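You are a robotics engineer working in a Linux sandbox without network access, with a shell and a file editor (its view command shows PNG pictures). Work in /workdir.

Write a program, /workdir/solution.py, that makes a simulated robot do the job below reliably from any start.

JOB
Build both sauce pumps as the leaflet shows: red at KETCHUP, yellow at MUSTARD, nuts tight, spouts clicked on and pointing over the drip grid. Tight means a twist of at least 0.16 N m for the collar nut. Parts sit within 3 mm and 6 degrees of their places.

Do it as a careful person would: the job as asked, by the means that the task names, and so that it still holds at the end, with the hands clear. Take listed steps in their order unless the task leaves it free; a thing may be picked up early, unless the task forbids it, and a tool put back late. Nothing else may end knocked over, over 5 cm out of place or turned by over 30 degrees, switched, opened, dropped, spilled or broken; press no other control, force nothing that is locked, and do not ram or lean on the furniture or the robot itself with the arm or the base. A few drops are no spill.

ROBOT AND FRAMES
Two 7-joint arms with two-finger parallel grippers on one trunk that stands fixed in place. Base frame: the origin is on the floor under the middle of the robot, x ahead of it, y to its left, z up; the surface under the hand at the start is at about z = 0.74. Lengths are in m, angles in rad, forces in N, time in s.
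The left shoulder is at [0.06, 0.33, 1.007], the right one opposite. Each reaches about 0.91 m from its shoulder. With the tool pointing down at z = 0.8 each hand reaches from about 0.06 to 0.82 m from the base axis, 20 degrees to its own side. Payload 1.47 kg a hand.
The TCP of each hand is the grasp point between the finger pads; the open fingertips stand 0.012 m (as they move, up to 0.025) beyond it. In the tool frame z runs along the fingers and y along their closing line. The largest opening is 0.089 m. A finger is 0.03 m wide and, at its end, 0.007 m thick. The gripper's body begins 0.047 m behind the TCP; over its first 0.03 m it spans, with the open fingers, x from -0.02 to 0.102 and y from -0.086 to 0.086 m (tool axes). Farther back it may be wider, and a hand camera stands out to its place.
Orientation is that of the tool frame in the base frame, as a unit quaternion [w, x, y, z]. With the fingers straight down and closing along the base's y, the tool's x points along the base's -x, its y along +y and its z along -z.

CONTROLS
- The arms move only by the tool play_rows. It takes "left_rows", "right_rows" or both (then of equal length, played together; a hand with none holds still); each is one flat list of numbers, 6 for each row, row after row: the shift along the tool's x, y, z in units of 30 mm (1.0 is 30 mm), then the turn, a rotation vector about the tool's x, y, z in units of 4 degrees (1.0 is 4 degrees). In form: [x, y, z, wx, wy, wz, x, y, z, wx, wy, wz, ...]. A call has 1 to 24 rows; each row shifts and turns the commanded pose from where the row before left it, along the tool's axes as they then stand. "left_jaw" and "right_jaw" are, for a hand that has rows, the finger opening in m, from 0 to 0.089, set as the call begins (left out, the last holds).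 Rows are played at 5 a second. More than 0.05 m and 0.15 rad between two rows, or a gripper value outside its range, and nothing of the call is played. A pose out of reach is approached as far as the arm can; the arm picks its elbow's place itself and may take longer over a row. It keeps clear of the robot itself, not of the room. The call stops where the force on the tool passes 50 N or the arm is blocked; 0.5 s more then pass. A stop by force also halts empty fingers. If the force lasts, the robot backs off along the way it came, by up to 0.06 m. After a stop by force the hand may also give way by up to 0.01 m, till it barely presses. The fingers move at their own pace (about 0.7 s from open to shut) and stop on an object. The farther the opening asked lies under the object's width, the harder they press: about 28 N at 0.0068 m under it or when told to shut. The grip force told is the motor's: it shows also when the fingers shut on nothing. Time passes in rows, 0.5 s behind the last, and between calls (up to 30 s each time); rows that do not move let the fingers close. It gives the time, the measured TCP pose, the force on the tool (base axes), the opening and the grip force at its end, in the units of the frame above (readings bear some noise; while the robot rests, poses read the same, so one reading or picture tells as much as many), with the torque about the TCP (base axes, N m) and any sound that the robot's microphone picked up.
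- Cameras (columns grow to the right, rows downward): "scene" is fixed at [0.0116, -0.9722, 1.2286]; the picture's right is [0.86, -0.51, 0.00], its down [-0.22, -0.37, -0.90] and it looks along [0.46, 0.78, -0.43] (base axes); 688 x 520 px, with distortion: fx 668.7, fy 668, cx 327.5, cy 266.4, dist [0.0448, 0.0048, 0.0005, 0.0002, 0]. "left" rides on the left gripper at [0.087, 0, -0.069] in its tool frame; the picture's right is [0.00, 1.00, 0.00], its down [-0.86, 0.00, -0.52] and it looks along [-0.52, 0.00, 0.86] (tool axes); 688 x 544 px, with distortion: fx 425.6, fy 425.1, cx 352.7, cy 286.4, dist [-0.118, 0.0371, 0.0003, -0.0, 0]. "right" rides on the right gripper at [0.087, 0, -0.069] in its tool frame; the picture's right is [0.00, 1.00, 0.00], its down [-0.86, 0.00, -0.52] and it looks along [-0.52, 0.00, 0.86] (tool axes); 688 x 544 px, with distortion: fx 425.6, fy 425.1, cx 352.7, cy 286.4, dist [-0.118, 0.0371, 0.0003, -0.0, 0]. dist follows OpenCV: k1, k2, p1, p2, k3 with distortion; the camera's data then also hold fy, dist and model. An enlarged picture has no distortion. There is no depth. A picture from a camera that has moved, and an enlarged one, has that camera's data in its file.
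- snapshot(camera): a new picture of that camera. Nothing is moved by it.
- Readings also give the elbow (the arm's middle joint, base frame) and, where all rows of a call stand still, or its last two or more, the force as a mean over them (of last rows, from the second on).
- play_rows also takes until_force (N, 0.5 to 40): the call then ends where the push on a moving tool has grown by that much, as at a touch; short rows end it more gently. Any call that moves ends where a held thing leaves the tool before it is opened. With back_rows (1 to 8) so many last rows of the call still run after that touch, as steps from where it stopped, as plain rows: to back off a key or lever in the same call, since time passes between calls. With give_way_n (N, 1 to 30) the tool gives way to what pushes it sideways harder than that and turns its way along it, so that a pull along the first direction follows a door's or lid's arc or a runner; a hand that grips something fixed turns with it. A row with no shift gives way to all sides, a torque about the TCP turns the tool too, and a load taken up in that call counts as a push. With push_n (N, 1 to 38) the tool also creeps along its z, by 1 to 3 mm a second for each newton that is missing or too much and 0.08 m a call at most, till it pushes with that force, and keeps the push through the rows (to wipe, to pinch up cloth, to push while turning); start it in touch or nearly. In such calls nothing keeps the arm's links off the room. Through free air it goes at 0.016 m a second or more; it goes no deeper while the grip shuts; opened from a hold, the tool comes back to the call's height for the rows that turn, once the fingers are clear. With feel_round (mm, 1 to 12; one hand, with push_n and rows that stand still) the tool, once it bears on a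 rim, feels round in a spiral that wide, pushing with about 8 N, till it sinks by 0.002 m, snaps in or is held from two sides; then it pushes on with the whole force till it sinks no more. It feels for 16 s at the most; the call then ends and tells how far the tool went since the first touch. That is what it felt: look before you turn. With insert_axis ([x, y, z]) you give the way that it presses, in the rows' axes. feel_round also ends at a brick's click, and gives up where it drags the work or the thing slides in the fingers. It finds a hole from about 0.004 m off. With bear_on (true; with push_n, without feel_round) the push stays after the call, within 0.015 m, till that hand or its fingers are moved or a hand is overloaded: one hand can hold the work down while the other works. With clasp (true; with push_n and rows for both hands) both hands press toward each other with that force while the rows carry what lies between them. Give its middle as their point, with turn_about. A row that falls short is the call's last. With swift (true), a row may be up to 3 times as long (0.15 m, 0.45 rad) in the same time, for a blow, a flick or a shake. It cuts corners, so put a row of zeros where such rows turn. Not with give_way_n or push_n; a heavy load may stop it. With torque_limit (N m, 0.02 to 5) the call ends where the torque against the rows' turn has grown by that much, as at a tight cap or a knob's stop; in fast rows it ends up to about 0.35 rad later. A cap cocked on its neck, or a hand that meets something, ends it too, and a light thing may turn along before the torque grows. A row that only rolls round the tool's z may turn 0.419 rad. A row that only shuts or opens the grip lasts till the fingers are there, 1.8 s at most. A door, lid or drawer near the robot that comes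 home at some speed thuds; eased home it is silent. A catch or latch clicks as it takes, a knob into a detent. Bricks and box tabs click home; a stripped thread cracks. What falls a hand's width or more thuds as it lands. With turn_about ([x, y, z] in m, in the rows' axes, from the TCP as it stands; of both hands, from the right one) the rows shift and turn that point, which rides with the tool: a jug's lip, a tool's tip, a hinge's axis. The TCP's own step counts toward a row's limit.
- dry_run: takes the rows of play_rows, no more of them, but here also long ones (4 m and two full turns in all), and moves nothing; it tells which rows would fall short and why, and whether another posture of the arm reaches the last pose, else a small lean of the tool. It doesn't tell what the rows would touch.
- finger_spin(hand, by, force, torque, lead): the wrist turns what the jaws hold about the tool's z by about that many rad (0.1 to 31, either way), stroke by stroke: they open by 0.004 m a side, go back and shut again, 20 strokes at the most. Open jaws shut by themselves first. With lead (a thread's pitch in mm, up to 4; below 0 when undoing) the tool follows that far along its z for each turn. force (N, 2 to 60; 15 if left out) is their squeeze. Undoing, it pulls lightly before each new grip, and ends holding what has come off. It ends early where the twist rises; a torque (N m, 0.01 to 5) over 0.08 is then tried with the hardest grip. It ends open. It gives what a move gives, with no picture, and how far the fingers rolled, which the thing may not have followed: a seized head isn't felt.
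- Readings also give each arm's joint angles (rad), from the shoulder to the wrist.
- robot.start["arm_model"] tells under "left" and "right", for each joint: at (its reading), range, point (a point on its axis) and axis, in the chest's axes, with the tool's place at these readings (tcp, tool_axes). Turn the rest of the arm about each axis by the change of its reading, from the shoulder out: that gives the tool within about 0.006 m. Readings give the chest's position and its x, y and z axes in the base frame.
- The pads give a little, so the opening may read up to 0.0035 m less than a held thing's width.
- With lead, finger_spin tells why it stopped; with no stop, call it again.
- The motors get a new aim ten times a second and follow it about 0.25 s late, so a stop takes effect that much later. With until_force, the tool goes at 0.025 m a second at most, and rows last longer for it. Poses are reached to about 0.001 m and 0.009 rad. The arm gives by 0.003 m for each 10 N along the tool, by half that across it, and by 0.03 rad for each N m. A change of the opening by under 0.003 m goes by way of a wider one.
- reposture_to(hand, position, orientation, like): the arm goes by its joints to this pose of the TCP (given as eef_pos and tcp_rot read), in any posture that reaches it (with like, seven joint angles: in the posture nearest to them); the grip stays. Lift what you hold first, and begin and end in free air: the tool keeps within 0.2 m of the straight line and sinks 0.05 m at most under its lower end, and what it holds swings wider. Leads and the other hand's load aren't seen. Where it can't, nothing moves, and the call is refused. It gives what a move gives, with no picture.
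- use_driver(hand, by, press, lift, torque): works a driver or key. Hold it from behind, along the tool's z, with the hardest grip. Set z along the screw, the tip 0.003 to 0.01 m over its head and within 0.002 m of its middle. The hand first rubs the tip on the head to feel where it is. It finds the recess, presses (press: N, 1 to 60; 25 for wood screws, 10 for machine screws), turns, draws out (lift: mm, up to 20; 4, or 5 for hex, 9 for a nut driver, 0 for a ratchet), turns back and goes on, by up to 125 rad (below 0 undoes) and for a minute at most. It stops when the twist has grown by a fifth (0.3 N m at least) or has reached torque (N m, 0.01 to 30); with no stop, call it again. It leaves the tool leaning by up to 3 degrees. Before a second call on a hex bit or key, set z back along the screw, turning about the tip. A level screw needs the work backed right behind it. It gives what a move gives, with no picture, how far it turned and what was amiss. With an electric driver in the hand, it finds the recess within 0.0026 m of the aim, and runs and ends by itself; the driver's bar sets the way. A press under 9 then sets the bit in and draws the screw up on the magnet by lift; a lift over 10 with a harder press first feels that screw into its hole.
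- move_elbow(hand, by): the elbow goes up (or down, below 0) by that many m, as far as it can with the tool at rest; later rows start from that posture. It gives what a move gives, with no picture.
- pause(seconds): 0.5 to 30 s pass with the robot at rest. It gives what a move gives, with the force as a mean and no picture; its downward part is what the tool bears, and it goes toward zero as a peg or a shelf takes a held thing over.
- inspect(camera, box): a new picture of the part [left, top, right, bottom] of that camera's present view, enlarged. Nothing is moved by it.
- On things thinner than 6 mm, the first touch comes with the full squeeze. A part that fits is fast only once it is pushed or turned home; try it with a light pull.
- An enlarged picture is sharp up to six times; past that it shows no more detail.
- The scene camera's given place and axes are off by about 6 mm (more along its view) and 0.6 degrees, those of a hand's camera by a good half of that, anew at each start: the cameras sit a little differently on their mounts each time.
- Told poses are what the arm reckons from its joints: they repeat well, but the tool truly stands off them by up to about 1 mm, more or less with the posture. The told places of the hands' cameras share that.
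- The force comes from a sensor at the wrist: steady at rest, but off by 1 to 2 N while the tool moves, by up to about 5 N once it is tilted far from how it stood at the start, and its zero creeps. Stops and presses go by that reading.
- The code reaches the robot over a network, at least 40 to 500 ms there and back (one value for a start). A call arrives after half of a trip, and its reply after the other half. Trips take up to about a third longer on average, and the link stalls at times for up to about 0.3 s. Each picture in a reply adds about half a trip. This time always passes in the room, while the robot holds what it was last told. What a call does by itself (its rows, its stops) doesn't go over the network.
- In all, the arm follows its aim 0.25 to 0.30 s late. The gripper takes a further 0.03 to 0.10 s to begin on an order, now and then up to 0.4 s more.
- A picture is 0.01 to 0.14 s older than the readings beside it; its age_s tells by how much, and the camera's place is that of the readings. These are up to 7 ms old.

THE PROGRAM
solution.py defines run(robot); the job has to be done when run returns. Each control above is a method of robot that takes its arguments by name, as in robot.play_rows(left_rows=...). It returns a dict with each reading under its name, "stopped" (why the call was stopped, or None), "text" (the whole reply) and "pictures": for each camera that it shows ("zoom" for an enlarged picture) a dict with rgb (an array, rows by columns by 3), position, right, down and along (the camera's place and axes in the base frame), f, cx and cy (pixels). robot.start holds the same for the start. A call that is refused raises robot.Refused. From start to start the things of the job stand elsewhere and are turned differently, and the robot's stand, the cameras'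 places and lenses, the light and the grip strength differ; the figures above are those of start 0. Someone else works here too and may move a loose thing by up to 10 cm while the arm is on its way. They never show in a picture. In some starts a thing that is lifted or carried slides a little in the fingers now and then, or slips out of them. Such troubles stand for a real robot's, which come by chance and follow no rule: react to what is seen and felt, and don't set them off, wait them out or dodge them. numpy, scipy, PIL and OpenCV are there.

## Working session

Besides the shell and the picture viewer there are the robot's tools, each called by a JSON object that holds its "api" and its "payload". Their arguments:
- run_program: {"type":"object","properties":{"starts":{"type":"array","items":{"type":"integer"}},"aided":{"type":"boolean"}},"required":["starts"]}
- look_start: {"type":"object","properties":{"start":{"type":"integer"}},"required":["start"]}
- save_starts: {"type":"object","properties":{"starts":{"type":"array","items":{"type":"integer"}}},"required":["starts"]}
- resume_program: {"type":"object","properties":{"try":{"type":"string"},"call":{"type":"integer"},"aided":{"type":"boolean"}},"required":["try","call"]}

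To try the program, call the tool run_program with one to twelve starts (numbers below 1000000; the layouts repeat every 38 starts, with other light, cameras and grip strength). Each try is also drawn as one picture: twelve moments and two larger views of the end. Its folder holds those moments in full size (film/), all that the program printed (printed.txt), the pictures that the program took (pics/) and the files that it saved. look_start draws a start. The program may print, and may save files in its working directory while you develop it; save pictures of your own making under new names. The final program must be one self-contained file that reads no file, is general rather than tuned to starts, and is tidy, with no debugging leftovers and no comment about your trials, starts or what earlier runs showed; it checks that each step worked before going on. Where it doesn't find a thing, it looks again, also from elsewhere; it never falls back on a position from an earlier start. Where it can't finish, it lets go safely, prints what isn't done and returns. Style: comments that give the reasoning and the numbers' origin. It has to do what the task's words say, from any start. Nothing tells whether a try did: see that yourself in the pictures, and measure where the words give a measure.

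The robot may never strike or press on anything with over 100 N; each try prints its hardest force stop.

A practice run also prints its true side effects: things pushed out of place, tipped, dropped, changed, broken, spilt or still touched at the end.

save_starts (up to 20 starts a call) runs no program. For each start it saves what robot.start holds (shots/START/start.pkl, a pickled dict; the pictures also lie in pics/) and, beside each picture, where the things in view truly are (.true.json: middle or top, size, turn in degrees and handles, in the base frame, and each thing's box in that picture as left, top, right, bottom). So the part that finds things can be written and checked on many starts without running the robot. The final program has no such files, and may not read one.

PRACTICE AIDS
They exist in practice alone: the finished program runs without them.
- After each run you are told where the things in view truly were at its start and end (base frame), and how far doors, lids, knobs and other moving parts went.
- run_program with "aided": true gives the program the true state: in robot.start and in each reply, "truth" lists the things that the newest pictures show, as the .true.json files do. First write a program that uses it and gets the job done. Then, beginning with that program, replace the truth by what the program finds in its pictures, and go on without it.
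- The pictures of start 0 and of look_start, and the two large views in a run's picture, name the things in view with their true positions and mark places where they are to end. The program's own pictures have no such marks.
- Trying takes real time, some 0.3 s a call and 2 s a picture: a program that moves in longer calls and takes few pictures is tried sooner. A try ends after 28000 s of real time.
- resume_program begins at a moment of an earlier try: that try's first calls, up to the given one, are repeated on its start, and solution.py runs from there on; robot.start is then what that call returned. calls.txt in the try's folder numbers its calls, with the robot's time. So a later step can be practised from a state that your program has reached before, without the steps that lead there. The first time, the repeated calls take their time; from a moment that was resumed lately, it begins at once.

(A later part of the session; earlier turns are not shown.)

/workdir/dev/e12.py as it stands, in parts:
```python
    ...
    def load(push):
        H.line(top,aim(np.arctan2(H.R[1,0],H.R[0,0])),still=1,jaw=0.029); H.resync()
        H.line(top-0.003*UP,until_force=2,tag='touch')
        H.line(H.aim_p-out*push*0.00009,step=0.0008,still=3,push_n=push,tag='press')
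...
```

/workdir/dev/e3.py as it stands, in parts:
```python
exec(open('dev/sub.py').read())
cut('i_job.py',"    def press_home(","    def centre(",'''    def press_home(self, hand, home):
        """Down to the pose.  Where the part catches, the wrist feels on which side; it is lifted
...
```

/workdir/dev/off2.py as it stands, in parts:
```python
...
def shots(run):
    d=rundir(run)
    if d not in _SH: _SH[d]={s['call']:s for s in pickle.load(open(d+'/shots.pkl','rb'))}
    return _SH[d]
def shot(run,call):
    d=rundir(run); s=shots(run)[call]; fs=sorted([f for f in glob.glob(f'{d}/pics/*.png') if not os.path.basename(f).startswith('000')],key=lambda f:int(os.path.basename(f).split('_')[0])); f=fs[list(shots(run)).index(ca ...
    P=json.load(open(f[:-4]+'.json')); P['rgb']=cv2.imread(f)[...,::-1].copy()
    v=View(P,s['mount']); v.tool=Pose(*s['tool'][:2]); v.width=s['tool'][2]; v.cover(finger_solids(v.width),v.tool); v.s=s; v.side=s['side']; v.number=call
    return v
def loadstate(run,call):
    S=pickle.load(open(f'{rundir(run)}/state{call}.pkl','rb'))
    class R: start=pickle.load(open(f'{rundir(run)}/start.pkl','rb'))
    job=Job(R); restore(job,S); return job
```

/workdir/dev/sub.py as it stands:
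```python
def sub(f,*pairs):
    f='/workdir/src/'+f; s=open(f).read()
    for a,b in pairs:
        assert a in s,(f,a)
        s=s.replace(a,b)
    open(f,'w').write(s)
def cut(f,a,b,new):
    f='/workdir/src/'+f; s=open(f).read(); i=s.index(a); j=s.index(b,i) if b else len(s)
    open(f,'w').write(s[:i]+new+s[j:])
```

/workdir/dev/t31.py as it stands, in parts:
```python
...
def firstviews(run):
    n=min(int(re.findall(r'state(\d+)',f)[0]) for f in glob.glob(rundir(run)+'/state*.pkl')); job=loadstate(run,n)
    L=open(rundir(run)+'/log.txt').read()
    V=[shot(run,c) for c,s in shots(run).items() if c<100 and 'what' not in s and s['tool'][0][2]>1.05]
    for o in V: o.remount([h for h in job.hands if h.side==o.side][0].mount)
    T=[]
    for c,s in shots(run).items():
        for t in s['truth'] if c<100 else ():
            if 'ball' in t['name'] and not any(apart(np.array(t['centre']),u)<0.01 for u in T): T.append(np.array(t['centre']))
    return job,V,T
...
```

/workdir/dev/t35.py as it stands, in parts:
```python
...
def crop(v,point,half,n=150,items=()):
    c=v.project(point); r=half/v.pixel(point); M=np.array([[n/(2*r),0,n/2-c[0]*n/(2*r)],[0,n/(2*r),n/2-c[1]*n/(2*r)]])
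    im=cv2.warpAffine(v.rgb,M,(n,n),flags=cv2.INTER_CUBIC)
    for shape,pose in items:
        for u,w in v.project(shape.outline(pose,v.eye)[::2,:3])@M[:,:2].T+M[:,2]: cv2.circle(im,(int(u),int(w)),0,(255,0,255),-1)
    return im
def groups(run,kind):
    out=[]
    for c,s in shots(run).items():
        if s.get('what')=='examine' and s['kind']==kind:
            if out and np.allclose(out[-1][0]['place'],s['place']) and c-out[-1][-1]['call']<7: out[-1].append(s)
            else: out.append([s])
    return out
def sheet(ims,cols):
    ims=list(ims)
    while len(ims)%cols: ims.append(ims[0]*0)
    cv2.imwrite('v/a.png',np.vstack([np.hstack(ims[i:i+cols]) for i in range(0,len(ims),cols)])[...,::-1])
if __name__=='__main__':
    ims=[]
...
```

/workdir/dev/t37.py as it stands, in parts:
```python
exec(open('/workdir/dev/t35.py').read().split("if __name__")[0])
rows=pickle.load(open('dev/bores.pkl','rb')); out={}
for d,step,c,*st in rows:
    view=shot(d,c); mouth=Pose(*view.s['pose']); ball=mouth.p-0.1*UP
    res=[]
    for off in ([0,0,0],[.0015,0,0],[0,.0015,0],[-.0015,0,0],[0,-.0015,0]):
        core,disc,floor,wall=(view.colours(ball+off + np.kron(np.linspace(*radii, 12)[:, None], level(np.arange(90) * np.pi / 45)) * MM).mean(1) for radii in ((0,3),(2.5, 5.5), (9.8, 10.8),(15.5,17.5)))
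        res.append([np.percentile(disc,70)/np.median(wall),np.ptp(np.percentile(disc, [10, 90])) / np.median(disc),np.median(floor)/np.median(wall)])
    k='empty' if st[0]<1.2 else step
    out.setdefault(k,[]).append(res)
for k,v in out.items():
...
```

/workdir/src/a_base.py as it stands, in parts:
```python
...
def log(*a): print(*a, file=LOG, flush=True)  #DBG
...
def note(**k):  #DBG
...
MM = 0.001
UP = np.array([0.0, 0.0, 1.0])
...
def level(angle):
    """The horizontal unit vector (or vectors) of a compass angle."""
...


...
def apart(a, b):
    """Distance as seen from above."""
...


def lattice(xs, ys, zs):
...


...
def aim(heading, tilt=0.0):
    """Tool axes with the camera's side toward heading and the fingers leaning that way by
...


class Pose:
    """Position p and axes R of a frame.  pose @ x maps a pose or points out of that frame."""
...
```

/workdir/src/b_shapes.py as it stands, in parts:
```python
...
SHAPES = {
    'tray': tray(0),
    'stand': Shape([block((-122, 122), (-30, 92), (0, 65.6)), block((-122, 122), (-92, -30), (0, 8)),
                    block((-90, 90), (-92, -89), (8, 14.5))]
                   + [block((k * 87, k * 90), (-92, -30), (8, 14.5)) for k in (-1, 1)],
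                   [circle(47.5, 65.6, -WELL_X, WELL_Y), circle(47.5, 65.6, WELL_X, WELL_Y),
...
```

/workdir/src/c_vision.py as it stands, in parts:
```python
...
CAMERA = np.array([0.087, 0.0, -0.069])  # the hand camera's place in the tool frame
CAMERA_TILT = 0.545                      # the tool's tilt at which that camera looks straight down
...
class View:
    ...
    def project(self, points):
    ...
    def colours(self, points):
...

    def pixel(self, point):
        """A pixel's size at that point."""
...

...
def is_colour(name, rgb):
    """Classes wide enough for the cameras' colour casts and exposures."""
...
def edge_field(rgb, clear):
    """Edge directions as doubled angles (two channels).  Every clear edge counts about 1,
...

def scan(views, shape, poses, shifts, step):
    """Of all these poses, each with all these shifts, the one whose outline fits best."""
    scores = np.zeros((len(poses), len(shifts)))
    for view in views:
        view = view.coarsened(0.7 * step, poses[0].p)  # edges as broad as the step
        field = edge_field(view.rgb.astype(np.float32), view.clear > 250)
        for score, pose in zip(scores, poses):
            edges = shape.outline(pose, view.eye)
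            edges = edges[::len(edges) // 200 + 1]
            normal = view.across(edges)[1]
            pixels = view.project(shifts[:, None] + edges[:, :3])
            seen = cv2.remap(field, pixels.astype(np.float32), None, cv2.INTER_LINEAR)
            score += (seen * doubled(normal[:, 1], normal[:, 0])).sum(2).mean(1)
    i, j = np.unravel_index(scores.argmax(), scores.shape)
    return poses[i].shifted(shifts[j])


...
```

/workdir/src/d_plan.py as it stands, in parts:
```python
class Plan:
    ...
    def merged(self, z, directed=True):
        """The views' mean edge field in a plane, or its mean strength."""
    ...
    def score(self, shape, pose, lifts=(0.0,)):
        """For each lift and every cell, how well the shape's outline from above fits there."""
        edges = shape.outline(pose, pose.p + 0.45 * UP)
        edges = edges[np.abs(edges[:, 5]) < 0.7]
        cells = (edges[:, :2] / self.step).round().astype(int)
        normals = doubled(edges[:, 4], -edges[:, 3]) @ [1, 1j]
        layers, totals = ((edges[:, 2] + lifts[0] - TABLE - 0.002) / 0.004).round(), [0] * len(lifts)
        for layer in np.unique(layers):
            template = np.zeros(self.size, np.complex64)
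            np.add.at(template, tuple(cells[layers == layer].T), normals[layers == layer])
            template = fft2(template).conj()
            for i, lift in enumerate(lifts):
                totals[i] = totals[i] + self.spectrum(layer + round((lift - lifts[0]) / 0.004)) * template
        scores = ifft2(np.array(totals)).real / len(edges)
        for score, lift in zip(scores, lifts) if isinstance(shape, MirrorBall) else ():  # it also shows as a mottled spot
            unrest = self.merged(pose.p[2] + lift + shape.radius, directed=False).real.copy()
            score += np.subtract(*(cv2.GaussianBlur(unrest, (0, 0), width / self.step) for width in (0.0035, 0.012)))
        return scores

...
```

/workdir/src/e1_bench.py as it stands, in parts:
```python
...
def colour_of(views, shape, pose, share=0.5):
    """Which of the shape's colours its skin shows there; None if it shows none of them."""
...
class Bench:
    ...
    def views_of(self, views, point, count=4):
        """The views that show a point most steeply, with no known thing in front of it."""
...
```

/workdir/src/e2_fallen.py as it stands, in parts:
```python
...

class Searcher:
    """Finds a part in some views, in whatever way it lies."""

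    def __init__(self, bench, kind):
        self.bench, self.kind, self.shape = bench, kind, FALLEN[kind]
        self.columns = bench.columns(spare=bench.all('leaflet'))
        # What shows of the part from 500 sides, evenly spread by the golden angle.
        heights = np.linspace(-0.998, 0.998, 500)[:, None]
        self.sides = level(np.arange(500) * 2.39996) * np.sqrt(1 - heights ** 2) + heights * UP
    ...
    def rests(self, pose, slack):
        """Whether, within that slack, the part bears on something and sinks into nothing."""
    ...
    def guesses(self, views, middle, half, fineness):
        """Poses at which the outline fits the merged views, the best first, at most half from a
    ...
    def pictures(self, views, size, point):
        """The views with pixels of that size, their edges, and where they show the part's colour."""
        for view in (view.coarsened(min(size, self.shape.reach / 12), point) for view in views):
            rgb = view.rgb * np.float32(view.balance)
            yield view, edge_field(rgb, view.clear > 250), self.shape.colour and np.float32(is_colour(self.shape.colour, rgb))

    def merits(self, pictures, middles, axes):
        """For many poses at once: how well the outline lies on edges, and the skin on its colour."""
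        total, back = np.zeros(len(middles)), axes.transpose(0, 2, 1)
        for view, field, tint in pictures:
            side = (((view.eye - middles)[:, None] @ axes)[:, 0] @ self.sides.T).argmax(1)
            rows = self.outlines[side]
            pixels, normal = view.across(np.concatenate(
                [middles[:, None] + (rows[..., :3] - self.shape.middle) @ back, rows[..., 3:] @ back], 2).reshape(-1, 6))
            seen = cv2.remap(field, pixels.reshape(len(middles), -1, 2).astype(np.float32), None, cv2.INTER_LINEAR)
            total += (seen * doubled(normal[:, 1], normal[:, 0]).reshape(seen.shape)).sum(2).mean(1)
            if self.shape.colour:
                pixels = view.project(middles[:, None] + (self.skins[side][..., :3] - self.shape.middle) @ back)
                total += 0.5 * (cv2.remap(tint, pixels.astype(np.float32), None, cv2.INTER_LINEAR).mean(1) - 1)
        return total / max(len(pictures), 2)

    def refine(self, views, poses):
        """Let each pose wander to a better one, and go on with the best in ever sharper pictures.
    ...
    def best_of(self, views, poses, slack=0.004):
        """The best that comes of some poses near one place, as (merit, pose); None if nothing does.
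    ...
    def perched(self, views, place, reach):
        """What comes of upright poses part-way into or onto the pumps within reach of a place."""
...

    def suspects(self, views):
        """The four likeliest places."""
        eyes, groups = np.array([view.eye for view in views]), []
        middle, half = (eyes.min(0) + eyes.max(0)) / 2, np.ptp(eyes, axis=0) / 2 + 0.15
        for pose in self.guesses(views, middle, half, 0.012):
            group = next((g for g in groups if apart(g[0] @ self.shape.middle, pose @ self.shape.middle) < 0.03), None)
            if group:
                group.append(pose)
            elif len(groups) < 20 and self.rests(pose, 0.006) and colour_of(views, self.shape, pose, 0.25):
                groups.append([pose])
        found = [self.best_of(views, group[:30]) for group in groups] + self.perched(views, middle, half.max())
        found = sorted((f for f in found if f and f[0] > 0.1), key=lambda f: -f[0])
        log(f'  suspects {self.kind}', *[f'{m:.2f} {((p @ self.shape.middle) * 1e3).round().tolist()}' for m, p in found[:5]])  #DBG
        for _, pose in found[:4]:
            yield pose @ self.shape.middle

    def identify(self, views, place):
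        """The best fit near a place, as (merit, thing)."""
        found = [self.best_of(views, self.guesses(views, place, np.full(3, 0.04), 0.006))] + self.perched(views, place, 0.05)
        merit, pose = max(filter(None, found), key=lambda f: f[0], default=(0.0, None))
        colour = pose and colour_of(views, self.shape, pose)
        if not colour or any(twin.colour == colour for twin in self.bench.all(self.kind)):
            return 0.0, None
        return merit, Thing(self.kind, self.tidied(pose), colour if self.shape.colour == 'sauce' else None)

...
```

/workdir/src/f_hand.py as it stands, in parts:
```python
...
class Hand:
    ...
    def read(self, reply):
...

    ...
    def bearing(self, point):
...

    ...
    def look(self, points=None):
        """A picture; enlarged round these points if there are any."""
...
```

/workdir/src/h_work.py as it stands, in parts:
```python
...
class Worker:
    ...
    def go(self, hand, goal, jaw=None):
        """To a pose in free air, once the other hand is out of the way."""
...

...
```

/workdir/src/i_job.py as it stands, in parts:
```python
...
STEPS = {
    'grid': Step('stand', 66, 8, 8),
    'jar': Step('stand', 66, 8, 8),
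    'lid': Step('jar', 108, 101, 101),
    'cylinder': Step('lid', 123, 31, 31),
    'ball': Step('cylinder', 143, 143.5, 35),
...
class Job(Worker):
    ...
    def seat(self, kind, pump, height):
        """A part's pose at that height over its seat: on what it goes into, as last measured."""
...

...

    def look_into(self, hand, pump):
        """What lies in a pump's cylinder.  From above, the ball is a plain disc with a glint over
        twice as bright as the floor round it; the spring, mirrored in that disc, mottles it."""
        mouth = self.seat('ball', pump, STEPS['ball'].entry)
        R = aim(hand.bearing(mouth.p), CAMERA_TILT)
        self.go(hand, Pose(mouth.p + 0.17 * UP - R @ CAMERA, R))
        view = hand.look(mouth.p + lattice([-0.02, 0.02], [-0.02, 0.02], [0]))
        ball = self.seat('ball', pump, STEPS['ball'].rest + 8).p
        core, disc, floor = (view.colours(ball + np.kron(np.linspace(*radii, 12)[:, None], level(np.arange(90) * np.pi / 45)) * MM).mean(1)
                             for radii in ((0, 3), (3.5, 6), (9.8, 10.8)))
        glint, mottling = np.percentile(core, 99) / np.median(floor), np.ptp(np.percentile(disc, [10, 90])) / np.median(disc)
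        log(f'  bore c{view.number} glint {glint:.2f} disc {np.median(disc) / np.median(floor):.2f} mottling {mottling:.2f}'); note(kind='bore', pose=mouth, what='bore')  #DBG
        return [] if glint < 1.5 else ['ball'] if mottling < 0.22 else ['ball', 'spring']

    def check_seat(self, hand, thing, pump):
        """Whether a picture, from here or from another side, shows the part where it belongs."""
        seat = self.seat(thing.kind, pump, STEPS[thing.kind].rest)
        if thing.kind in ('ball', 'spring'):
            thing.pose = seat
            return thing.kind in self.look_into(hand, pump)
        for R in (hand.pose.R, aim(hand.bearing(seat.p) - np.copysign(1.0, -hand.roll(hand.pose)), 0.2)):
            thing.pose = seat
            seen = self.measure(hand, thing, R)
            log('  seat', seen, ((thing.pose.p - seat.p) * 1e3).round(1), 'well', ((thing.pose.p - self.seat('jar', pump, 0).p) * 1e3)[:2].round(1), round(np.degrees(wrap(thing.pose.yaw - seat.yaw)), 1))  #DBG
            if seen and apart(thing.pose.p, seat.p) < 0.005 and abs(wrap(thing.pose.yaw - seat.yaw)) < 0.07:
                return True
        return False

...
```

```bash
cd /workdir && python3 - <<'E'
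exec(open('dev/sub.py').read())
cut('i_job.py','    def look_into(self','    def check_seat(self','''    def look_into(self, hand, pump):
        """What lies in a pump's cylinder, from above.  The bore's floor is under half as bright as
        its wall.  The ball covers its middle and the spring its rim, each about as bright as the wall."""
        mouth = self.seat('ball', pump, STEPS['ball'].entry)
        R = aim(hand.bearing(mouth.p), CAMERA_TILT)
        self.go(hand, Pose(mouth.p + 0.17 * UP - R @ CAMERA, R))
        view = hand.look(mouth.p + lattice([-0.02, 0.02], [-0.02, 0.02], [0]))
        depth, around = self.seat('ball', pump, STEPS['ball'].rest + 8).p, level(np.arange(90) * np.pi / 45)
        middle, rim, wall = (np.median(view.colours(depth + np.kron(np.linspace(*radii, 12)[:, None], around) * MM).mean(1))
                             for radii in ((2.5, 5.5), (9.8, 10.8), (15.5, 17.5)))
        log(f'  bore c{view.number} middle {middle / wall:.2f} rim {rim / wall:.2f}'); note(kind='bore', pose=mouth, what='bore')  #DBG
        return [kind for kind, grey in (('ball', middle), ('spring', rim)) if grey > 0.67 * wall]

''')
E
sed -i 's/res.append(\[np.percentile(disc,70)/res.append([np.percentile(disc,50)/' dev/t37.py; python3 dev/t37.py; grep -v "^    c" runs/037_start22/log.txt | grep -n -i "ball" | head -60 | cut -c1-200; python3 dev/t35.py
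```

```text
empty centred [0.26 0.8  0.34] [0.36 1.17 0.44] off [0.23 0.56 0.3 ] [0.39 1.46 0.49]
ball centred [1.   0.05 0.2 ] [1.09 0.15 0.5 ] off [0.98 0.05 0.19] [1.12 0.18 0.57]
spring centred [0.86 0.33 0.79] [1.03 0.65 0.88] off [0.8  0.32 0.78] [1.04 0.66 0.9 ]
25:   ball 0.75/0.67 0.49/0.50 0.41/0.47 0.47/0.38
40:found ball [441.4 -450.1 740.0 y-10.9 t0.0] 
41:   ball 0.49/0.50 0.41/0.47 0.47/0.38 0.51/0.33 0.49/0.32
42:found ball [786.6 -119.1 740.0 y0.1 t0.0] 
43:found ball [455.3 -312.8 740.0 y1.6 t0.0] 
44:found ball [933.2 -352.8 740.0 y-3.3 t0.0] 
45:  examined ball c90 0.21 ball [785.6 -117.1 740.0 y0.0 t0.0] 1.00 
46:  examined ball c103 -0.24 ball [496.9 -351.4 740.0 y0.0 t0.0] 1.00 
47:  examined ball c115 0.11 ball [962.9 -333.9 740.0 y0.0 t0.0] 1.00 
48:  suspects ball 0.32 [805.0, -507.0, 853.0] 0.32 [263.0, -18.0, 746.0] 0.31 [259.0, -454.0, 747.0] 0.30 [265.0, 377.0, 745.0] 0.27 [786.0, -120.0, 748.0]
49:  examined ball c127 0.06 ball [795.8 -463.9 740.0 y0.0 t0.0] 1.00 
50:  examined ball c133 0.00
51:  examined ball c139 0.00
52:  examined ball c139 0.00
54:   ball 0.61/0.48 0.58/0.41 0.43/0.48 0.46/0.39 0.54/0.31
55:found ball [790.8 -121.6 740.0 y-2.2 t0.0] 
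56:found ball [676.8 594.4 740.0 y3.3 t0.0] 
57:found ball [945.3 -382.3 740.0 y-4.3 t0.0] 
58:  examined ball c200 0.23 ball [786.7 -117.1 740.0 y0.0 t0.0] 1.00 
59:  examined ball c214 0.08 ball [689.9 599.8 740.0 y0.0 t0.0] 1.00 
60:  examined ball c227 0.08 ball [941.0 -372.1 740.0 y0.0 t0.0] 1.00 
61:  suspects ball
62:   ball 0.47/0.52 0.61/0.37 0.58/0.37 0.35/0.44 0.44/0.34
63:found ball [785.8 -117.8 740.0 y0.4 t0.0] 
64:found ball [516.9 -41.1 740.0 y4.6 t0.0] 
65:found ball [453.8 -296.0 740.0 y4.0 t0.0] 
66:  examined ball c251 0.21 ball [791.4 -117.7 740.0 y0.0 t0.0] 1.00 
67:  examined ball c263 0.18 ball [491.0 -28.4 740.0 y0.0 t0.0] 1.00 
68:  examined ball c275 -0.25 ball [493.1 -270.8 740.0 y0.0 t0.0] 1.00 
69:  suspects ball 0.30 [789.0, -115.0, 744.0] 0.24 [561.0, -312.0, 750.0] 0.19 [706.0, 18.0, 751.0] 0.18 [719.0, -402.0, 765.0] 0.17 [559.0, -279.0, 753.0]
70:  examined ball c287 0.18 ball [793.3 -117.5 740.0 y0.0 t0.0] 1.00 
71:  examined ball c299 0.16 ball [562.0 -277.1 740.0 y0.0 t0.0] 1.00 
72:  examined ball c312 0.10 ball [708.6 19.8 744.0 y0.0 t0.0] 1.00 
73:  examined ball c324 0.11 ball [719.1 -383.8 744.0 y0.0 t0.0] 1.00 
74:   ball 0.47/0.59 0.51/0.32 0.47/0.35 0.53/0.27 0.44/0.34
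75:found ball [786.4 -119.0 740.0 y-4.3 t0.0] 
76:found ball [509.5 -49.4 740.0 y4.2 t0.0] 
77:found ball [766.3 -20.5 740.0 y3.3 t0.0] 
78:  examined ball c381 0.20 ball [791.5 -116.5 740.0 y0.0 t0.0] 1.00 
79:  examined ball c393 0.08 ball [505.4 -49.9 751.8 y0.0 t0.0] 1.00 
80:  examined ball c405 0.10 ball [755.4 20.8 744.0 y0.0 t0.0] 1.00 
81:  suspects ball 0.37 [788.0, -117.0, 745.0] 0.29 [804.0, -512.0, 860.0] 0.16 [282.0, -384.0, 750.0] 0.11 [801.0, 8.0, 747.0] 0.11 [285.0, -47.0, 747.0]
82:  examined ball c417 0.25 ball [790.9 -119.6 740.0 y0.0 t0.0] 1.00 
83:  examined ball c429 0.09 ball [799.9 -541.2 740.0 y0.0 t0.0] 1.00 
84:  examined ball c435 0.01 ball [298.6 -352.1 740.0 y0.0 t0.0] 1.00 
85:  examined ball c447 0.11 ball [755.3 19.8 744.0 y0.0 t0.0] 1.00 
86:   ball 0.44/0.59 0.41/0.50 0.41/0.50 0.57/0.27 0.52/0.27
87:found ball [511.3 291.7 740.0 y-0.5 t0.0] 
88:found ball [526.2 248.8 740.0 y2.1 t0.0] 
89:found ball [492.3 -22.8 740.0 y-3.5 t0.0] 
90:  examined ball c505 0.04 ball [480.8 253.3 740.0 y0.0 t0.0] 1.00 
91:  examined ball c517 0.05 ball [539.3 278.0 740.0 y0.0 t0.0] 1.00 
92:  examined ball c529 0.14 ball [508.8 -50.6 740.0 y0.0 t0.0] 1.00 
93:  suspects ball 0.27 [875.0, 605.0, 750.0] 0.20 [258.0, 431.0, 752.0] 0.19 [605.0, 603.0, 746.0] 0.17 [257.0, 219.0, 751.0] 0.15 [242.0, 430.0, 747.0]
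94:  examined ball c541 0.07 ball [861.1 604.2 740.0 y0.0 t0.0] 1.00 
95:  examined ball c547 0.00
96:  examined ball c559 0.07 ball [603.9 603.2 740.0 y0.0 t0.0] 1.00 
97:  examined ball c565 0.00
184:STEP ball red c811 cpu 136 wall 1466
185:ROUTE ball [441.2 -450.4 740.0 y-18.6 t0.0] right [-12.0 0.0 27.4 y0.0 t0.0] cost 1.76 opening 0.028
037_start22 [81, 84, 87, 90]
037_start22 [191, 194, 197, 200]
037_start22 [242, 245, 248, 251]
037_start22 [278, 281, 284, 287]
037_start22 [372, 375, 378, 381]
037_start22 [408, 411, 414, 417]
037_start22 [890, 893, 896, 901]
037_start22 [1026, 1029, 1032, 1037]
```

View /workdir/v/a.png

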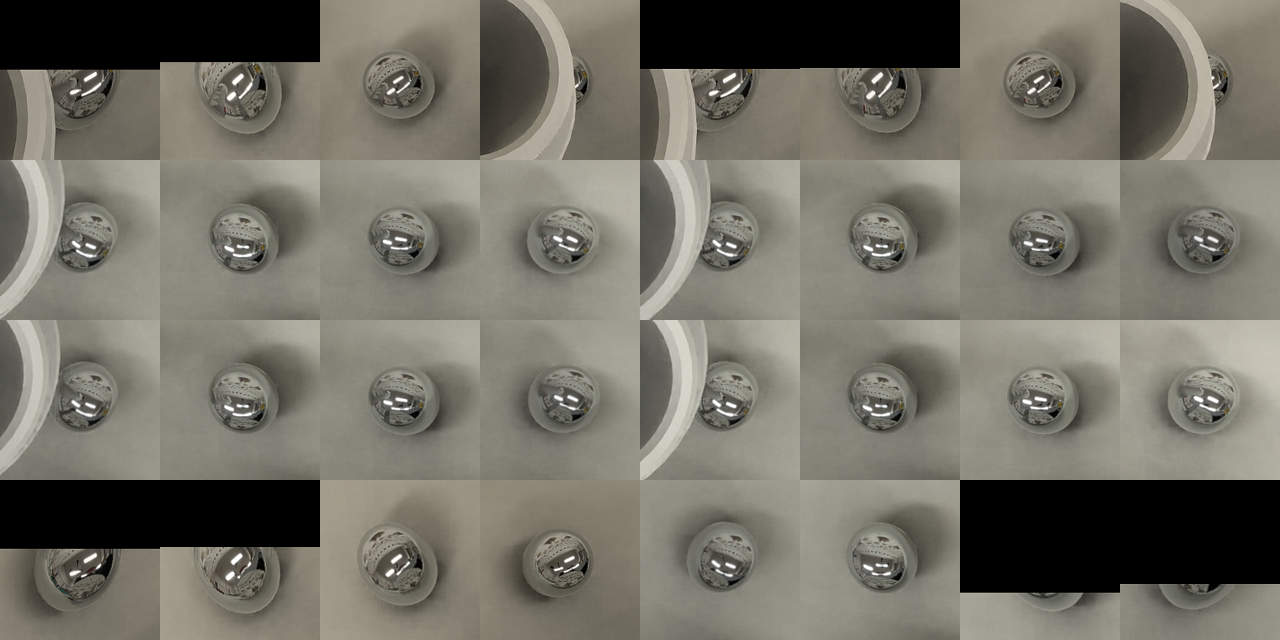

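```bash
cd /workdir && nproc && cat > dev/t38.py <<'E'
exec(open('/workdir/dev/t35.py').read().split("if __name__")[0])
cases=[]
for d in sorted(glob.glob('/workdir/runs/03*')):
    if not os.path.exists(d+'/shots.pkl'): continue
    try: gs=groups(d,'ball')
    except Exception as e: print(d,e); continue
    states=sorted(int(re.findall(r'state(\d+)',f)[0]) for f in glob.glob(d+'/state*.pkl'))
    for g in gs:
        st=[s for s in states if s>=g[-1]['call']]
        if not st or st[0]-g[-1]['call']>3: continue
        T=[t['centre'] for s in g for t in s['truth'] if 'ball' in t['name'] and apart(np.array(t['centre']),g[0]['place'])<0.05]
        cases.append(dict(run=d,calls=[s['call'] for s in g],state=st[0],place=g[0]['place'],truth=T[0] if T else None))
print(len(cases),Counter(os.path.basename(c['run']) for c in cases))
pickle.dump(cases,open('dev/ballcases.pkl','wb'))
ims=[]
for i,c in enumerate(cases):
    v=shot(c['run'],c['calls'][-1 if len(c['calls'])<3 else 2]); im=crop(v,c['place'],0.04,100); cv2.putText(im,str(i)+('T' if c['truth'] is not None else ''),(2,12),0,.4,(255,0,255)); ims.append(im)
sheet(ims,14)
E
python3 dev/t38.py
```

```text
2
167 Counter({'036_start15': 75, '037_start22': 51, '036_start5': 9, '037_start21': 9, '036_start14': 6, '036_start3': 6, '037_start24': 5, '037_start26': 2, '035_start0': 1, '035_start3': 1, '035_start5': 1, '036_start12': 1})
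```

View /workdir/v/a.png

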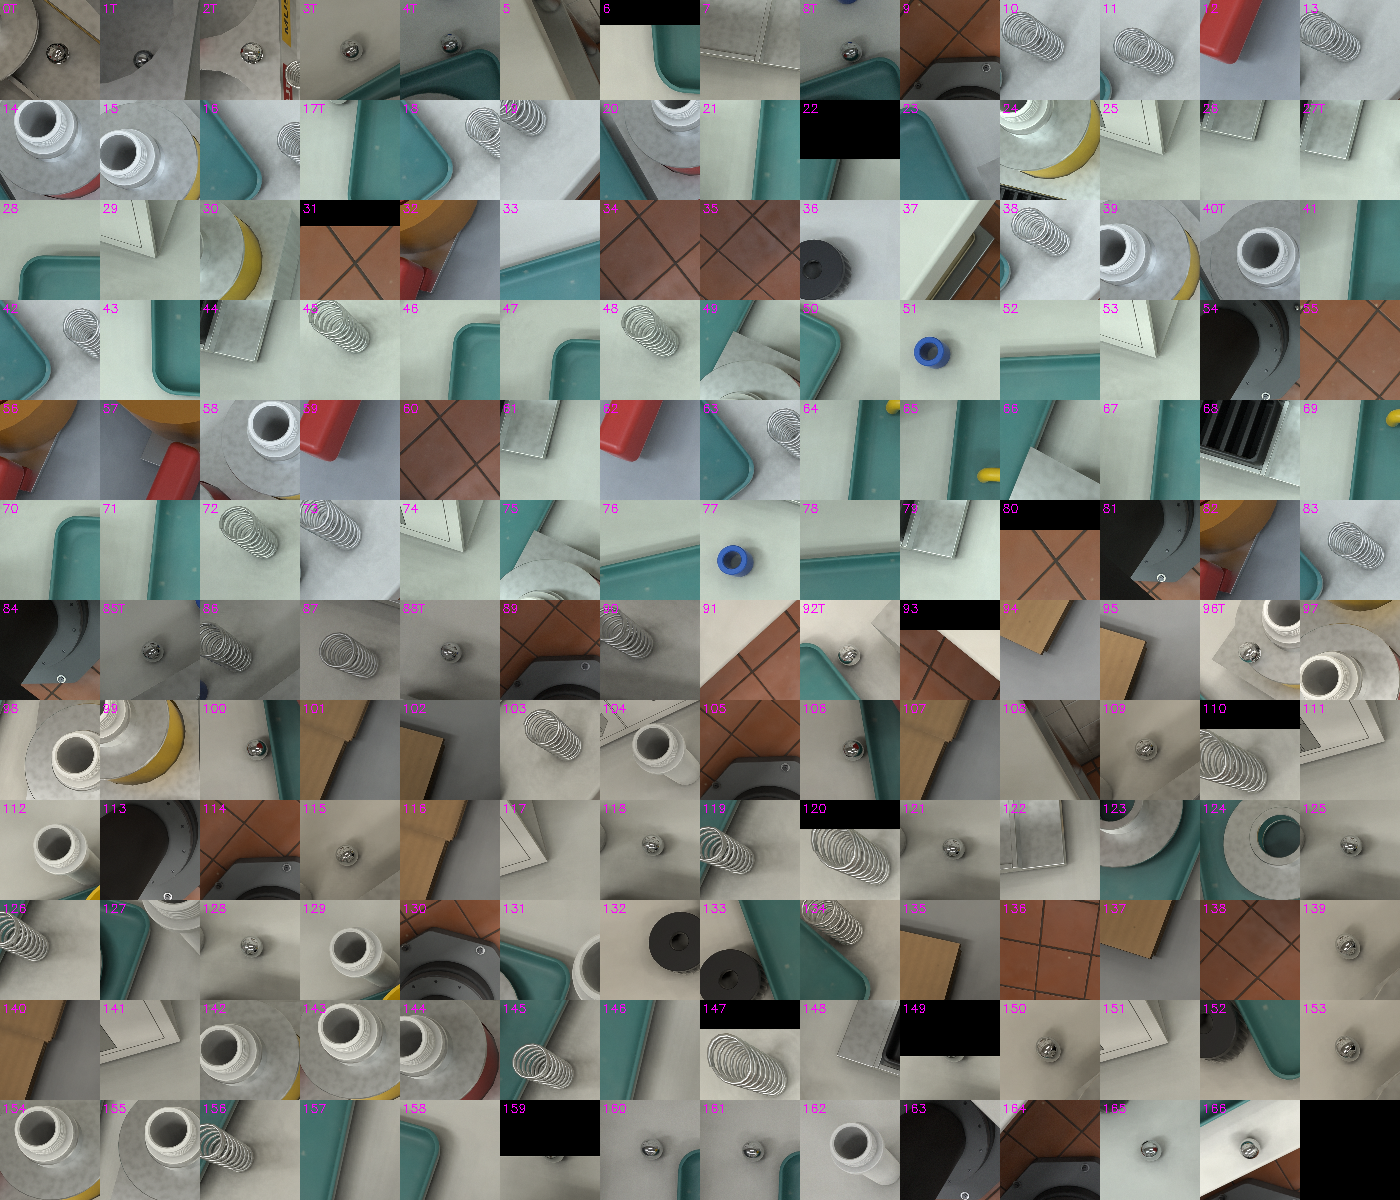

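```bash
cd /workdir && cp -r src src_bak_0700 && python3 - <<'E'
exec(open('dev/sub.py').read())
sub('c_vision.py',('''def scan(views''','''def mottled(strength, pixel):
    """How much stronger the edges are within a ball's breadth than round about."""
    return np.subtract(*(cv2.GaussianBlur(strength, (0, 0), width / pixel) for width in (0.0035, 0.012)))


def scan(views'''))
sub('d_plan.py',('''        for score, lift in zip(scores, lifts) if isinstance(shape, MirrorBall) else ():  # it also shows as a mottled spot
            unrest = self.merged(pose.p[2] + lift + shape.radius, directed=False).real.copy()
            score += np.subtract(*(cv2.GaussianBlur(unrest, (0, 0), width / self.step) for width in (0.0035, 0.012)))
''','''        for score, lift in zip(scores, lifts) if isinstance(shape, MirrorBall) else ():  # it also shows as a mottled spot
            score += mottled(self.merged(pose.p[2] + lift + shape.radius, directed=False).real.copy(), self.step)
'''))
sub('e2_fallen.py',('''            yield view, edge_field(rgb, view.clear > 250), self.shape.colour and np.float32(is_colour(self.shape.colour, rgb))
''','''            field, tint = edge_field(rgb, view.clear > 250), self.shape.colour and np.float32(is_colour(self.shape.colour, rgb))
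            yield view, field, tint, mottled(np.linalg.norm(field, axis=2), view.pixel(point)) if self.kind == 'ball' else None
'''),('''for view, field, tint in pictures:''','''for view, field, tint, spots in pictures:'''),
('''.mean(1) - 1)
        return total''','''.mean(1) - 1)
            if spots is not None:
                total += SPOT * cv2.remap(spots, view.project(middles)[None].astype(np.float32), None, cv2.INTER_LINEAR)[0]
        return total'''),('class Searcher:','SPOT = 1.0\nclass Searcher:'))
E
cat > dev/t39.py <<'E'
exec(open('/workdir/dev/t35.py').read().split("if __name__")[0])
cases=pickle.load(open('dev/ballcases.pkl','rb'))
REAL=[0,1,2,3,4,8,85,88,92,96,100,106,109,115,118,121,125,128,139,149,150,153,159,160,161,165,166]
cv2.setNumThreads(1)
def one(i):
    c=cases[i]; job=loadstate(c['run'],c['state']); views=[shot(c['run'],k) for k in c['calls']]
    job.bench.things=[t for t in job.bench.things if not (t.kind=='ball' and apart(t.middle,c['place'])<0.03)]
    m,t=Searcher(job.bench,'ball').identify(views,c['place'])
    return i,m,t and t.middle
if __name__=='__main__':
    from multiprocessing import Pool
    sel=REAL if sys.argv[1]=='real' else range(len(cases))
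    t0=time.time()
    with Pool(2) as p: R=p.map(one,sel,1)
    pickle.dump(R,open('dev/ballres.pkl','wb'))
    for i,m,p in R:
        if i in REAL: print(i,round(m,2),p if p is None else (p*1e3).round(1),'' if cases[i]['truth'] is None or p is None else ((p-cases[i]['truth'])*1e3).round(1))
    print('false',[(i,round(float(m),2)) for i,m,p in sorted(R,key=lambda r:-r[1]) if i not in REAL][:12],time.time()-t0)
E
OMP_NUM_THREADS=1 OPENBLAS_NUM_THREADS=1 timeout 560 python3 dev/t39.py all
```

```text
0 1.01 [403.3  12.4 756. ] [-0.7 -0.6  0. ]
1 0.02 [ 652.4 -146.3  813.6] [24.4 18.7 57.6]
2 0.91 [ 521.2 -150.3  813.6] [-1.8 -1.3 -0.4]
3 0.96 [718.7  42.3 748. ] [-0.3  0.3  0. ]
4 0.74 [731.  181.7 748. ] [-2.  -0.3  0. ]
8 0.1 [690.8 200.5 752. ] [-42.2  18.5   4. ]
85 0.68 [753.8   8.6 748. ] [0.8 0.6 0. ]
88 0.78 [753.1   8.5 748. ] [0.1 0.5 0. ]
92 0.94 [634.4  10.2 748. ] [-1.6 -0.8  0. ]
96 0.82 [577.3 -51.9 859. ] [-1.7  0.1  0. ]
100 1.0 [683.8 297.2 748. ] 
106 1.01 [683.9 297.2 748. ] 
109 0.64 [ 786.4 -117.3  748. ] 
115 0.64 [ 788.  -115.7  748. ] 
118 0.41 [ 791.3 -118.1  748. ] 
121 0.35 [ 789.8 -118.2  748. ] 
125 0.41 [ 790.9 -118.   748. ] 
128 0.37 [ 789.4 -119.4  748. ] 
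139 0.64 [ 788.1 -115.6  748. ] 
149 1.02 [ 790.7 -118.3  748. ] 
150 0.65 [ 788.7 -116.1  748. ] 
153 0.67 [ 787.8 -117.   748. ] 
159 1.02 [ 790.6 -118.5  748. ] 
160 0.87 [ 692.7 -234.7  748. ] 
161 0.87 [ 692.7 -234.7  748. ] 
165 1.03 [737.7 260.5 748. ] 
166 1.12 [ 418.3 -431.9  748. ] 
false [(45, 0.54), (10, 0.47), (13, 0.46), (11, 0.45), (47, 0.42), (154, 0.36), (142, 0.35), (75, 0.35), (144, 0.33), (87, 0.32), (163, 0.29), (48, 0.28)] 84.22049260139465
```

```bash
cd /workdir && cat > dev/t40.py <<'E'
exec(open('/workdir/dev/t39.py').read().split("if __name__ ")[0].split("def one")[0])
R={i:(m,p) for i,m,p in pickle.load(open('dev/ballres.pkl','rb'))}
ims=[]
for i in map(int,sys.argv[1:]):
    c=cases[i]; job=loadstate(c['run'],c['state']); views=[shot(c['run'],k) for k in c['calls']]
    job.bench.things=[t for t in job.bench.things if not (t.kind=='ball' and apart(t.middle,c['place'])<0.03)]
    S=Searcher(job.bench,'ball'); p=np.array(c['truth']) if c['truth'] is not None else R[i][1]
    used=job.bench.views_of(views,p+.008*UP); print(i,os.path.basename(c['run']),p,'rests',S.rests(Pose(p-.008*UP),.004),[t.kind for t in job.bench.things if apart(t.middle,p)<.07])
    row=[]
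    for v,(w,f,t,s) in zip(views,S.pictures(views,0.00024,p)):
        a=2*S.merits([(w,f,t*0+1,None)],p[None],np.eye(3)[None])[0]; b=2*S.merits([(w,f*0,t,None)],p[None],np.eye(3)[None])[0]; d=2*S.merits([(w,f*0,t*0+1,s)],p[None],np.eye(3)[None])[0]
        print('   ',v in used,f'outline {a:.2f} tint {b:.2f} spot {d:.2f} px {v.pixel(p)*1e3:.2f}')
        row.append(crop(v,p,0.02,160,[(SHAPES['ball'],Pose(p-.008*UP))]))
    ims+=row+[row[0]*0]*(4-len(row))
sheet(ims,8)
E
python3 dev/t40.py 121 149 1 8 45 10 47 154
```

```text
121 037_start22 [ 0.7898 -0.1182  0.748 ] rests True ['cylinder']
    True outline 0.24 tint -0.04 spot 0.44 px 0.23
    True outline 0.30 tint -0.01 spot 0.48 px 0.20
    True outline 0.23 tint 0.00 spot 0.49 px 0.19
    True outline 0.32 tint -0.00 spot 0.46 px 0.21
149 037_start22 [ 0.7907 -0.1183  0.748 ] rests True []
    True outline 0.51 tint 0.00 spot 0.45 px 0.23
    True outline 0.58 tint 0.00 spot 0.46 px 0.20
    False outline -0.42 tint -0.50 spot -0.50 px 0.21
    False outline -0.34 tint -0.50 spot -0.50 px 0.23
1 035_start3 [ 0.628 -0.165  0.756] rests False []
    False outline 0.52 tint -0.24 spot 0.34 px 0.21
    False outline 0.53 tint -0.20 spot 0.40 px 0.19
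    False outline 0.30 tint -0.06 spot 0.41 px 0.19
    False outline 0.62 tint -0.18 spot 0.43 px 0.22
8 036_start14 [0.733 0.182 0.748] rests True ['ring']
    True outline 0.22 tint -0.04 spot 0.29 px 0.19
    True outline 0.24 tint -0.07 spot 0.30 px 0.20
    True outline 0.09 tint -0.02 spot 0.36 px 0.21
    True outline 0.19 tint -0.08 spot 0.31 px 0.19
45 036_start15 [ 0.8048 -0.1502  0.748 ] rests True ['spring']
    False outline 0.29 tint 0.00 spot 0.23 px 0.23
    True outline -0.10 tint 0.00 spot 0.27 px 0.19
    True outline 0.02 tint 0.00 spot 0.34 px 0.19
    False outline -0.51 tint -0.50 spot -0.50 px 0.23
10 036_start15 [0.449  0.0838 0.748 ] rests True []
    True outline 0.15 tint 0.00 spot 0.22 px 0.20
    True outline 0.12 tint 0.00 spot 0.34 px 0.22
    True outline 0.15 tint 0.00 spot 0.31 px 0.23
    True outline 0.10 tint -0.02 spot 0.29 px 0.21
47 036_start15 [ 0.8054 -0.1516  0.748 ] rests True ['spring']
    False outline 0.10 tint 0.00 spot 0.38 px 0.19
    True outline -0.04 tint 0.00 spot 0.35 px 0.20
    True outline 0.08 tint 0.00 spot 0.25 px 0.21
    False outline -0.50 tint -0.50 spot -0.50 px 0.22
154 037_start22 [ 0.6916 -0.2599  0.859 ] rests True ['jar', 'lid', 'cylinder']
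    True outline 0.06 tint 0.00 spot 0.19 px 0.19
    True outline 0.08 tint 0.00 spot 0.18 px 0.19
    False outline 0.04 tint 0.00 spot 0.11 px 0.20
    False outline 0.04 tint 0.00 spot 0.17 px 0.21
```

View /workdir/v/a.png

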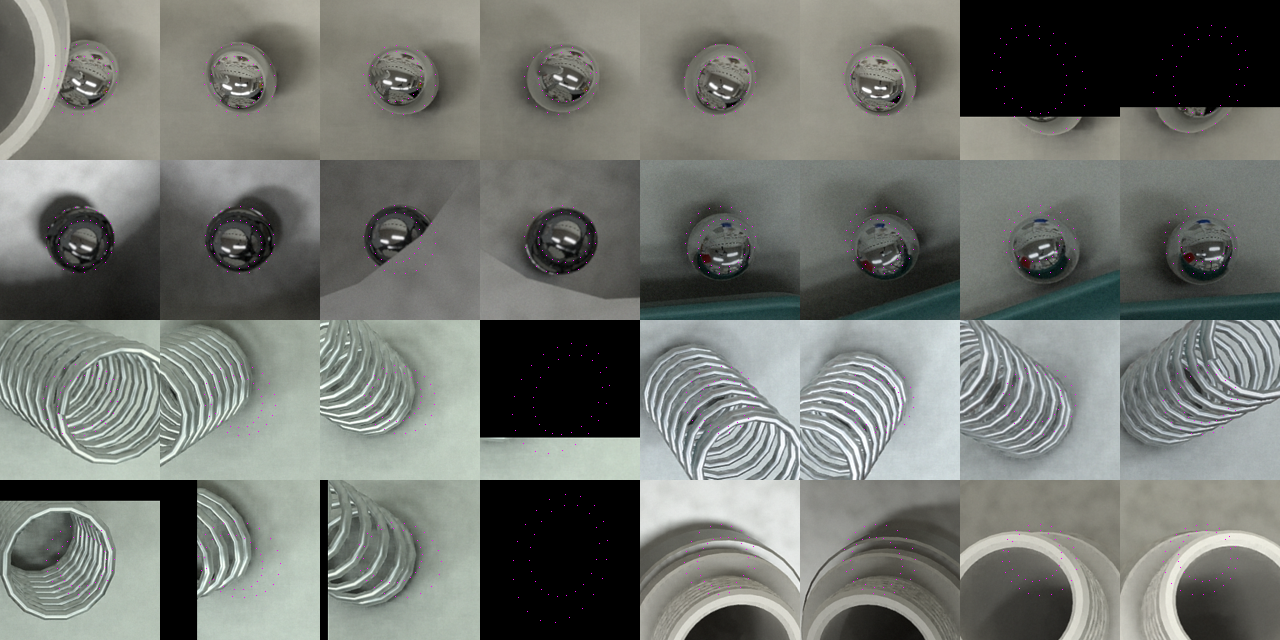

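```bash
cd /workdir && python3 - <<'E'
exec(open('dev/sub.py').read())
sub('c_vision.py',('''    """How much stronger the edges are within a ball's breadth than round about."""
    return np.subtract(*(cv2.GaussianBlur(strength, (0, 0), width / pixel) for width in (0.0035, 0.012)))
''','''    """High where edges crowd within a ball's breadth and, unlike at a spring, not round about."""
    return cv2.GaussianBlur(strength, (0, 0), 0.0035 / pixel) - 1.5 * cv2.GaussianBlur(strength, (0, 0), 0.012 / pixel)
'''))
cut('e2_fallen.py','    def suspects(self','        colour = pose and','''    def finds(self, views, middle, half, fineness, count):
        """What comes of the guesses at so many places, as (merit, pose), the best first."""
        groups, near = [], min(0.03, 1.5 * self.shape.reach)
        for pose in self.guesses(views, middle, half, fineness):
            group = next((g for g in groups if apart(g[0] @ self.shape.middle, pose @ self.shape.middle) < near), None)
            if group:
                group.append(pose)
            elif len(groups) < count and self.rests(pose, 0.006) and colour_of(views, self.shape, pose, 0.25):
                groups.append([pose])
        found = [self.best_of(views, group[:600 // count]) for group in groups] + self.perched(views, middle, half.max() + 0.01)
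        return sorted(filter(None, found), key=lambda f: -f[0])

    def suspects(self, views):
        """The four likeliest places."""
        eyes = np.array([view.eye for view in views])
        found = self.finds(views, (eyes.min(0) + eyes.max(0)) / 2, np.ptp(eyes, axis=0) / 2 + 0.15, 0.012, 20)
        log(f'  suspects {self.kind}', *[f'{m:.2f} {((p @ self.shape.middle) * 1e3).round().tolist()}' for m, p in found[:5]])  #DBG
        yield from (pose @ self.shape.middle for merit, pose in found[:4] if merit > 0.1)

    def identify(self, views, place):
        """The best fit near a place, as (merit, thing)."""
        merit, pose = next(iter(self.finds(views, place, np.full(3, 0.04), 0.006, 4)), (0.0, None))
''')
E
sed -i 's/^SPOT = 1.0/SPOT = 0.7/' src/e2_fallen.py
OMP_NUM_THREADS=1 OPENBLAS_NUM_THREADS=1 timeout 560 python3 dev/t39.py all | tr '\n' ';'; ls dev; sed -n 1,40p dev/t31.py
```

```text
0 0.77 [403.3  12.5 756. ] [-0.7 -0.5  0. ];1 0.0 None ;2 0.67 [ 521.2 -150.3  813.6] [-1.8 -1.3 -0.4];3 0.74 [718.7  42.3 748. ] [-0.3  0.3  0. ];4 0.0 None ;8 0.55 [731.  181.8 748. ] [-2.  -0.2  0. ];85 0.59 [752.9   8.2 748. ] [-0.1  0.2  0. ];88 0.57 [753.1   8.5 748. ] [0.1 0.5 0. ];92 0.68 [634.7  10.3 748. ] [-1.3 -0.7  0. ];96 0.52 [577.9 -51.6 859. ] [-1.1  0.4  0. ];100 0.77 [683.8 297.2 748. ] ;106 0.78 [683.9 297.2 748. ] ;109 0.37 [ 786.3 -117.2  748. ] ;115 0.3 [ 785.9 -115.2  748. ] ;118 0.56 [ 791.1 -119.2  748. ] ;121 0.65 [ 790.6 -118.6  748. ] ;125 0.64 [ 790.6 -117.8  748. ] ;128 0.67 [ 790.8 -118.5  748. ] ;139 0.4 [ 788.5 -115.   748. ] ;149 0.8 [ 790.7 -118.3  748. ] ;150 0.42 [ 787.8 -116.7  748. ] ;153 0.43 [ 788.4 -115.4  748. ] ;159 0.78 [ 790.6 -118.4  748. ] ;160 0.65 [ 692.7 -234.7  748. ] ;161 0.65 [ 692.7 -234.7  748. ] ;165 0.8 [737.7 260.5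 748. ] ;166 0.86 [ 418.3 -431.8  748. ] ;false [(35, 0.16), (163, 0.16), (60, 0.12), (34, 0.11), (102, 0.08), (91, 0.08), (25, 0.07), (94, 0.06), (108, 0.06), (151, 0.06), (74, 0.06), (135, 0.06)] 43.87838792800903;avg.pkl
ballcases.pkl
ballres.pkl
base.py
bores.pkl
cal1.py
core0.py
d0_left.npy
d0_right.npy
e1.py
e10.py
e11.py
e12.py
e13.py
e14.py
e15.py
e16.py
e17.py
e2.py
e3.py
e4.py
e5.py
e6.py
e7.py
e8.py
e9.py
lay.py
lg.sh
log.txt
m1.py
mk.sh
mounts.pkl
mounts46.35.pkl
mounts46.5.pkl
mv.py
off.py
off2.py
show.py
sub.py
t1.py
t10.py
t11.py
t12.py
t13.py
t14.py
t15.py
t16.py
t17.py
t18.py
t19.py
t2.py
t20.py
t21.py
t22.py
t23.py
t24.py
t25.py
t26.py
t27.py
t28.py
t29.py
t3.py
t30.py
t31.py
t32.py
t33.py
t34.py
t35.py
t36.py
t37.py
t38.py
t39.py
t4.py
t40.py
t5.py
t6.py
t7.py
t8.py
t9.py
tools.py
vis0.py
x0.py
x1.py
x2.py
x3.py
x4.py
exec(open('/workdir/dev/off2.py').read())
def firstviews(run):
    n=min(int(re.findall(r'state(\d+)',f)[0]) for f in glob.glob(rundir(run)+'/state*.pkl')); job=loadstate(run,n)
    L=open(rundir(run)+'/log.txt').read()
    V=[shot(run,c) for c,s in shots(run).items() if c<100 and 'what' not in s and s['tool'][0][2]>1.05]
    for o in V: o.remount([h for h in job.hands if h.side==o.side][0].mount)
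    T=[]
    for c,s in shots(run).items():
        for t in s['truth'] if c<100 else ():
            if 'ball' in t['name'] and not any(apart(np.array(t['centre']),u)<0.01 for u in T): T.append(np.array(t['centre']))
    return job,V,T
if __name__=='__main__':
  for run in sys.argv[1:]:
    job,V,T=firstviews(run); eyes=np.array([v.eye for v in V]); P=Plan(V,eyes.min(0)-0.2,eyes.max(0)+0.2,0.0012)
    s0,=P.score(SHAPES['ball'],Pose([0,0,TABLE+0.002]))
    lo=Plan.laid_out; P.laid_out=lambda v,p:(np.abs(lo(v,p)[0]),lo(v,p)[1]); U=P.merged(TABLE+0.011).real.copy()
    G=lambda s: cv2.GaussianBlur(U,(0,0),s/1.2); out=[]
    for name,sc in (('edge',s0),('dog',G(3.5)-G(8)),('dog2',G(3.5)-G(12)),('sum',s0+G(3.5)-G(12)),('sum2',0.5*s0+G(3.5)-G(12))):
        C=P.peaks(sc,400); pts=np.array([P.point(c) for c in C])
        out.append(name+' '+' '.join(f'#{apart(pts,t).argmin()}/{apart(pts,t).min()*1e3:.0f}/{sc[tuple(C[apart(pts,t).argmin()])]:.2f}' for t in T))
    print(run,len(V),' | '.join(out),flush=True)
```

```bash
cd /workdir && cat > dev/t41.py <<'E'
exec(open('/workdir/dev/t39.py').read().split("if __name__ ")[0].split("def one")[0])
c=cases[4]; job=loadstate(c['run'],c['state']); views=[shot(c['run'],k) for k in c['calls']]
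S=Searcher(job.bench,'ball'); print(c['truth'],c['place'],[ (t.kind,t.pose) for t in job.bench.things if t.kind=='ball'])
for p in S.guesses(views,c['place'],np.full(3,.04),.006)[:10]: print(p,S.rests(p,.006),colour_of(views,S.shape,p,.25),colour_of(views,S.shape,p))
print(S.finds(views,c['place'],np.full(3,.04),.006,4))
E
python3 dev/t41.py
```

```text
[0.733, 0.182, 0.748] [0.7254 0.1836 0.748 ] [('ball', [423.5 -60.4 740.0 y0.3 t0.0])]
[730.1 181.9 742.0 y0.0 t0.0] True mirror mirror
[]
```

```bash
cd /workdir && cat >> dev/t41.py <<'E'
g=S.guesses(views,c['place'],np.full(3,.04),.006); vs=job.bench.views_of(views,g[0].p+.016*UP); print(len(vs),[v.eye for v in views])
print(S.refine(vs,g),S.refine(vs,g*8))
E
python3 dev/t41.py
```

```text
[0.733, 0.182, 0.748] [0.7254 0.1836 0.748 ] [('ball', [423.5 -60.4 740.0 y0.3 t0.0])]
[730.1 181.9 742.0 y0.0 t0.0] True mirror mirror
[]
4 [array([0.8165, 0.2519, 1.0058]), array([0.7807, 0.0866, 1.0055]), array([0.6351, 0.1176, 1.0069]), array([0.6708, 0.2839, 1.0069])]
[(np.float64(0.38450234350033874), [732.0 183.2 735.2 y0.0 t0.0])] [(np.float64(0.524399888014027), [731.0 181.7 739.4 y0.0 t0.0]), (np.float64(0.5241463374254048), [731.0 181.7 739.4 y0.0 t0.0]), (np.float64(0.5236781451057541), [731.0 181.7 739.4 y0.0 t0.0]), (np.float64(0.5236458736153267), [731.1 181.7 739.4 y0.0 t0.0]), (np.float64(0.5225790927134425), [731.0 181.7 739.5 y0.0 t0.0])]
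```

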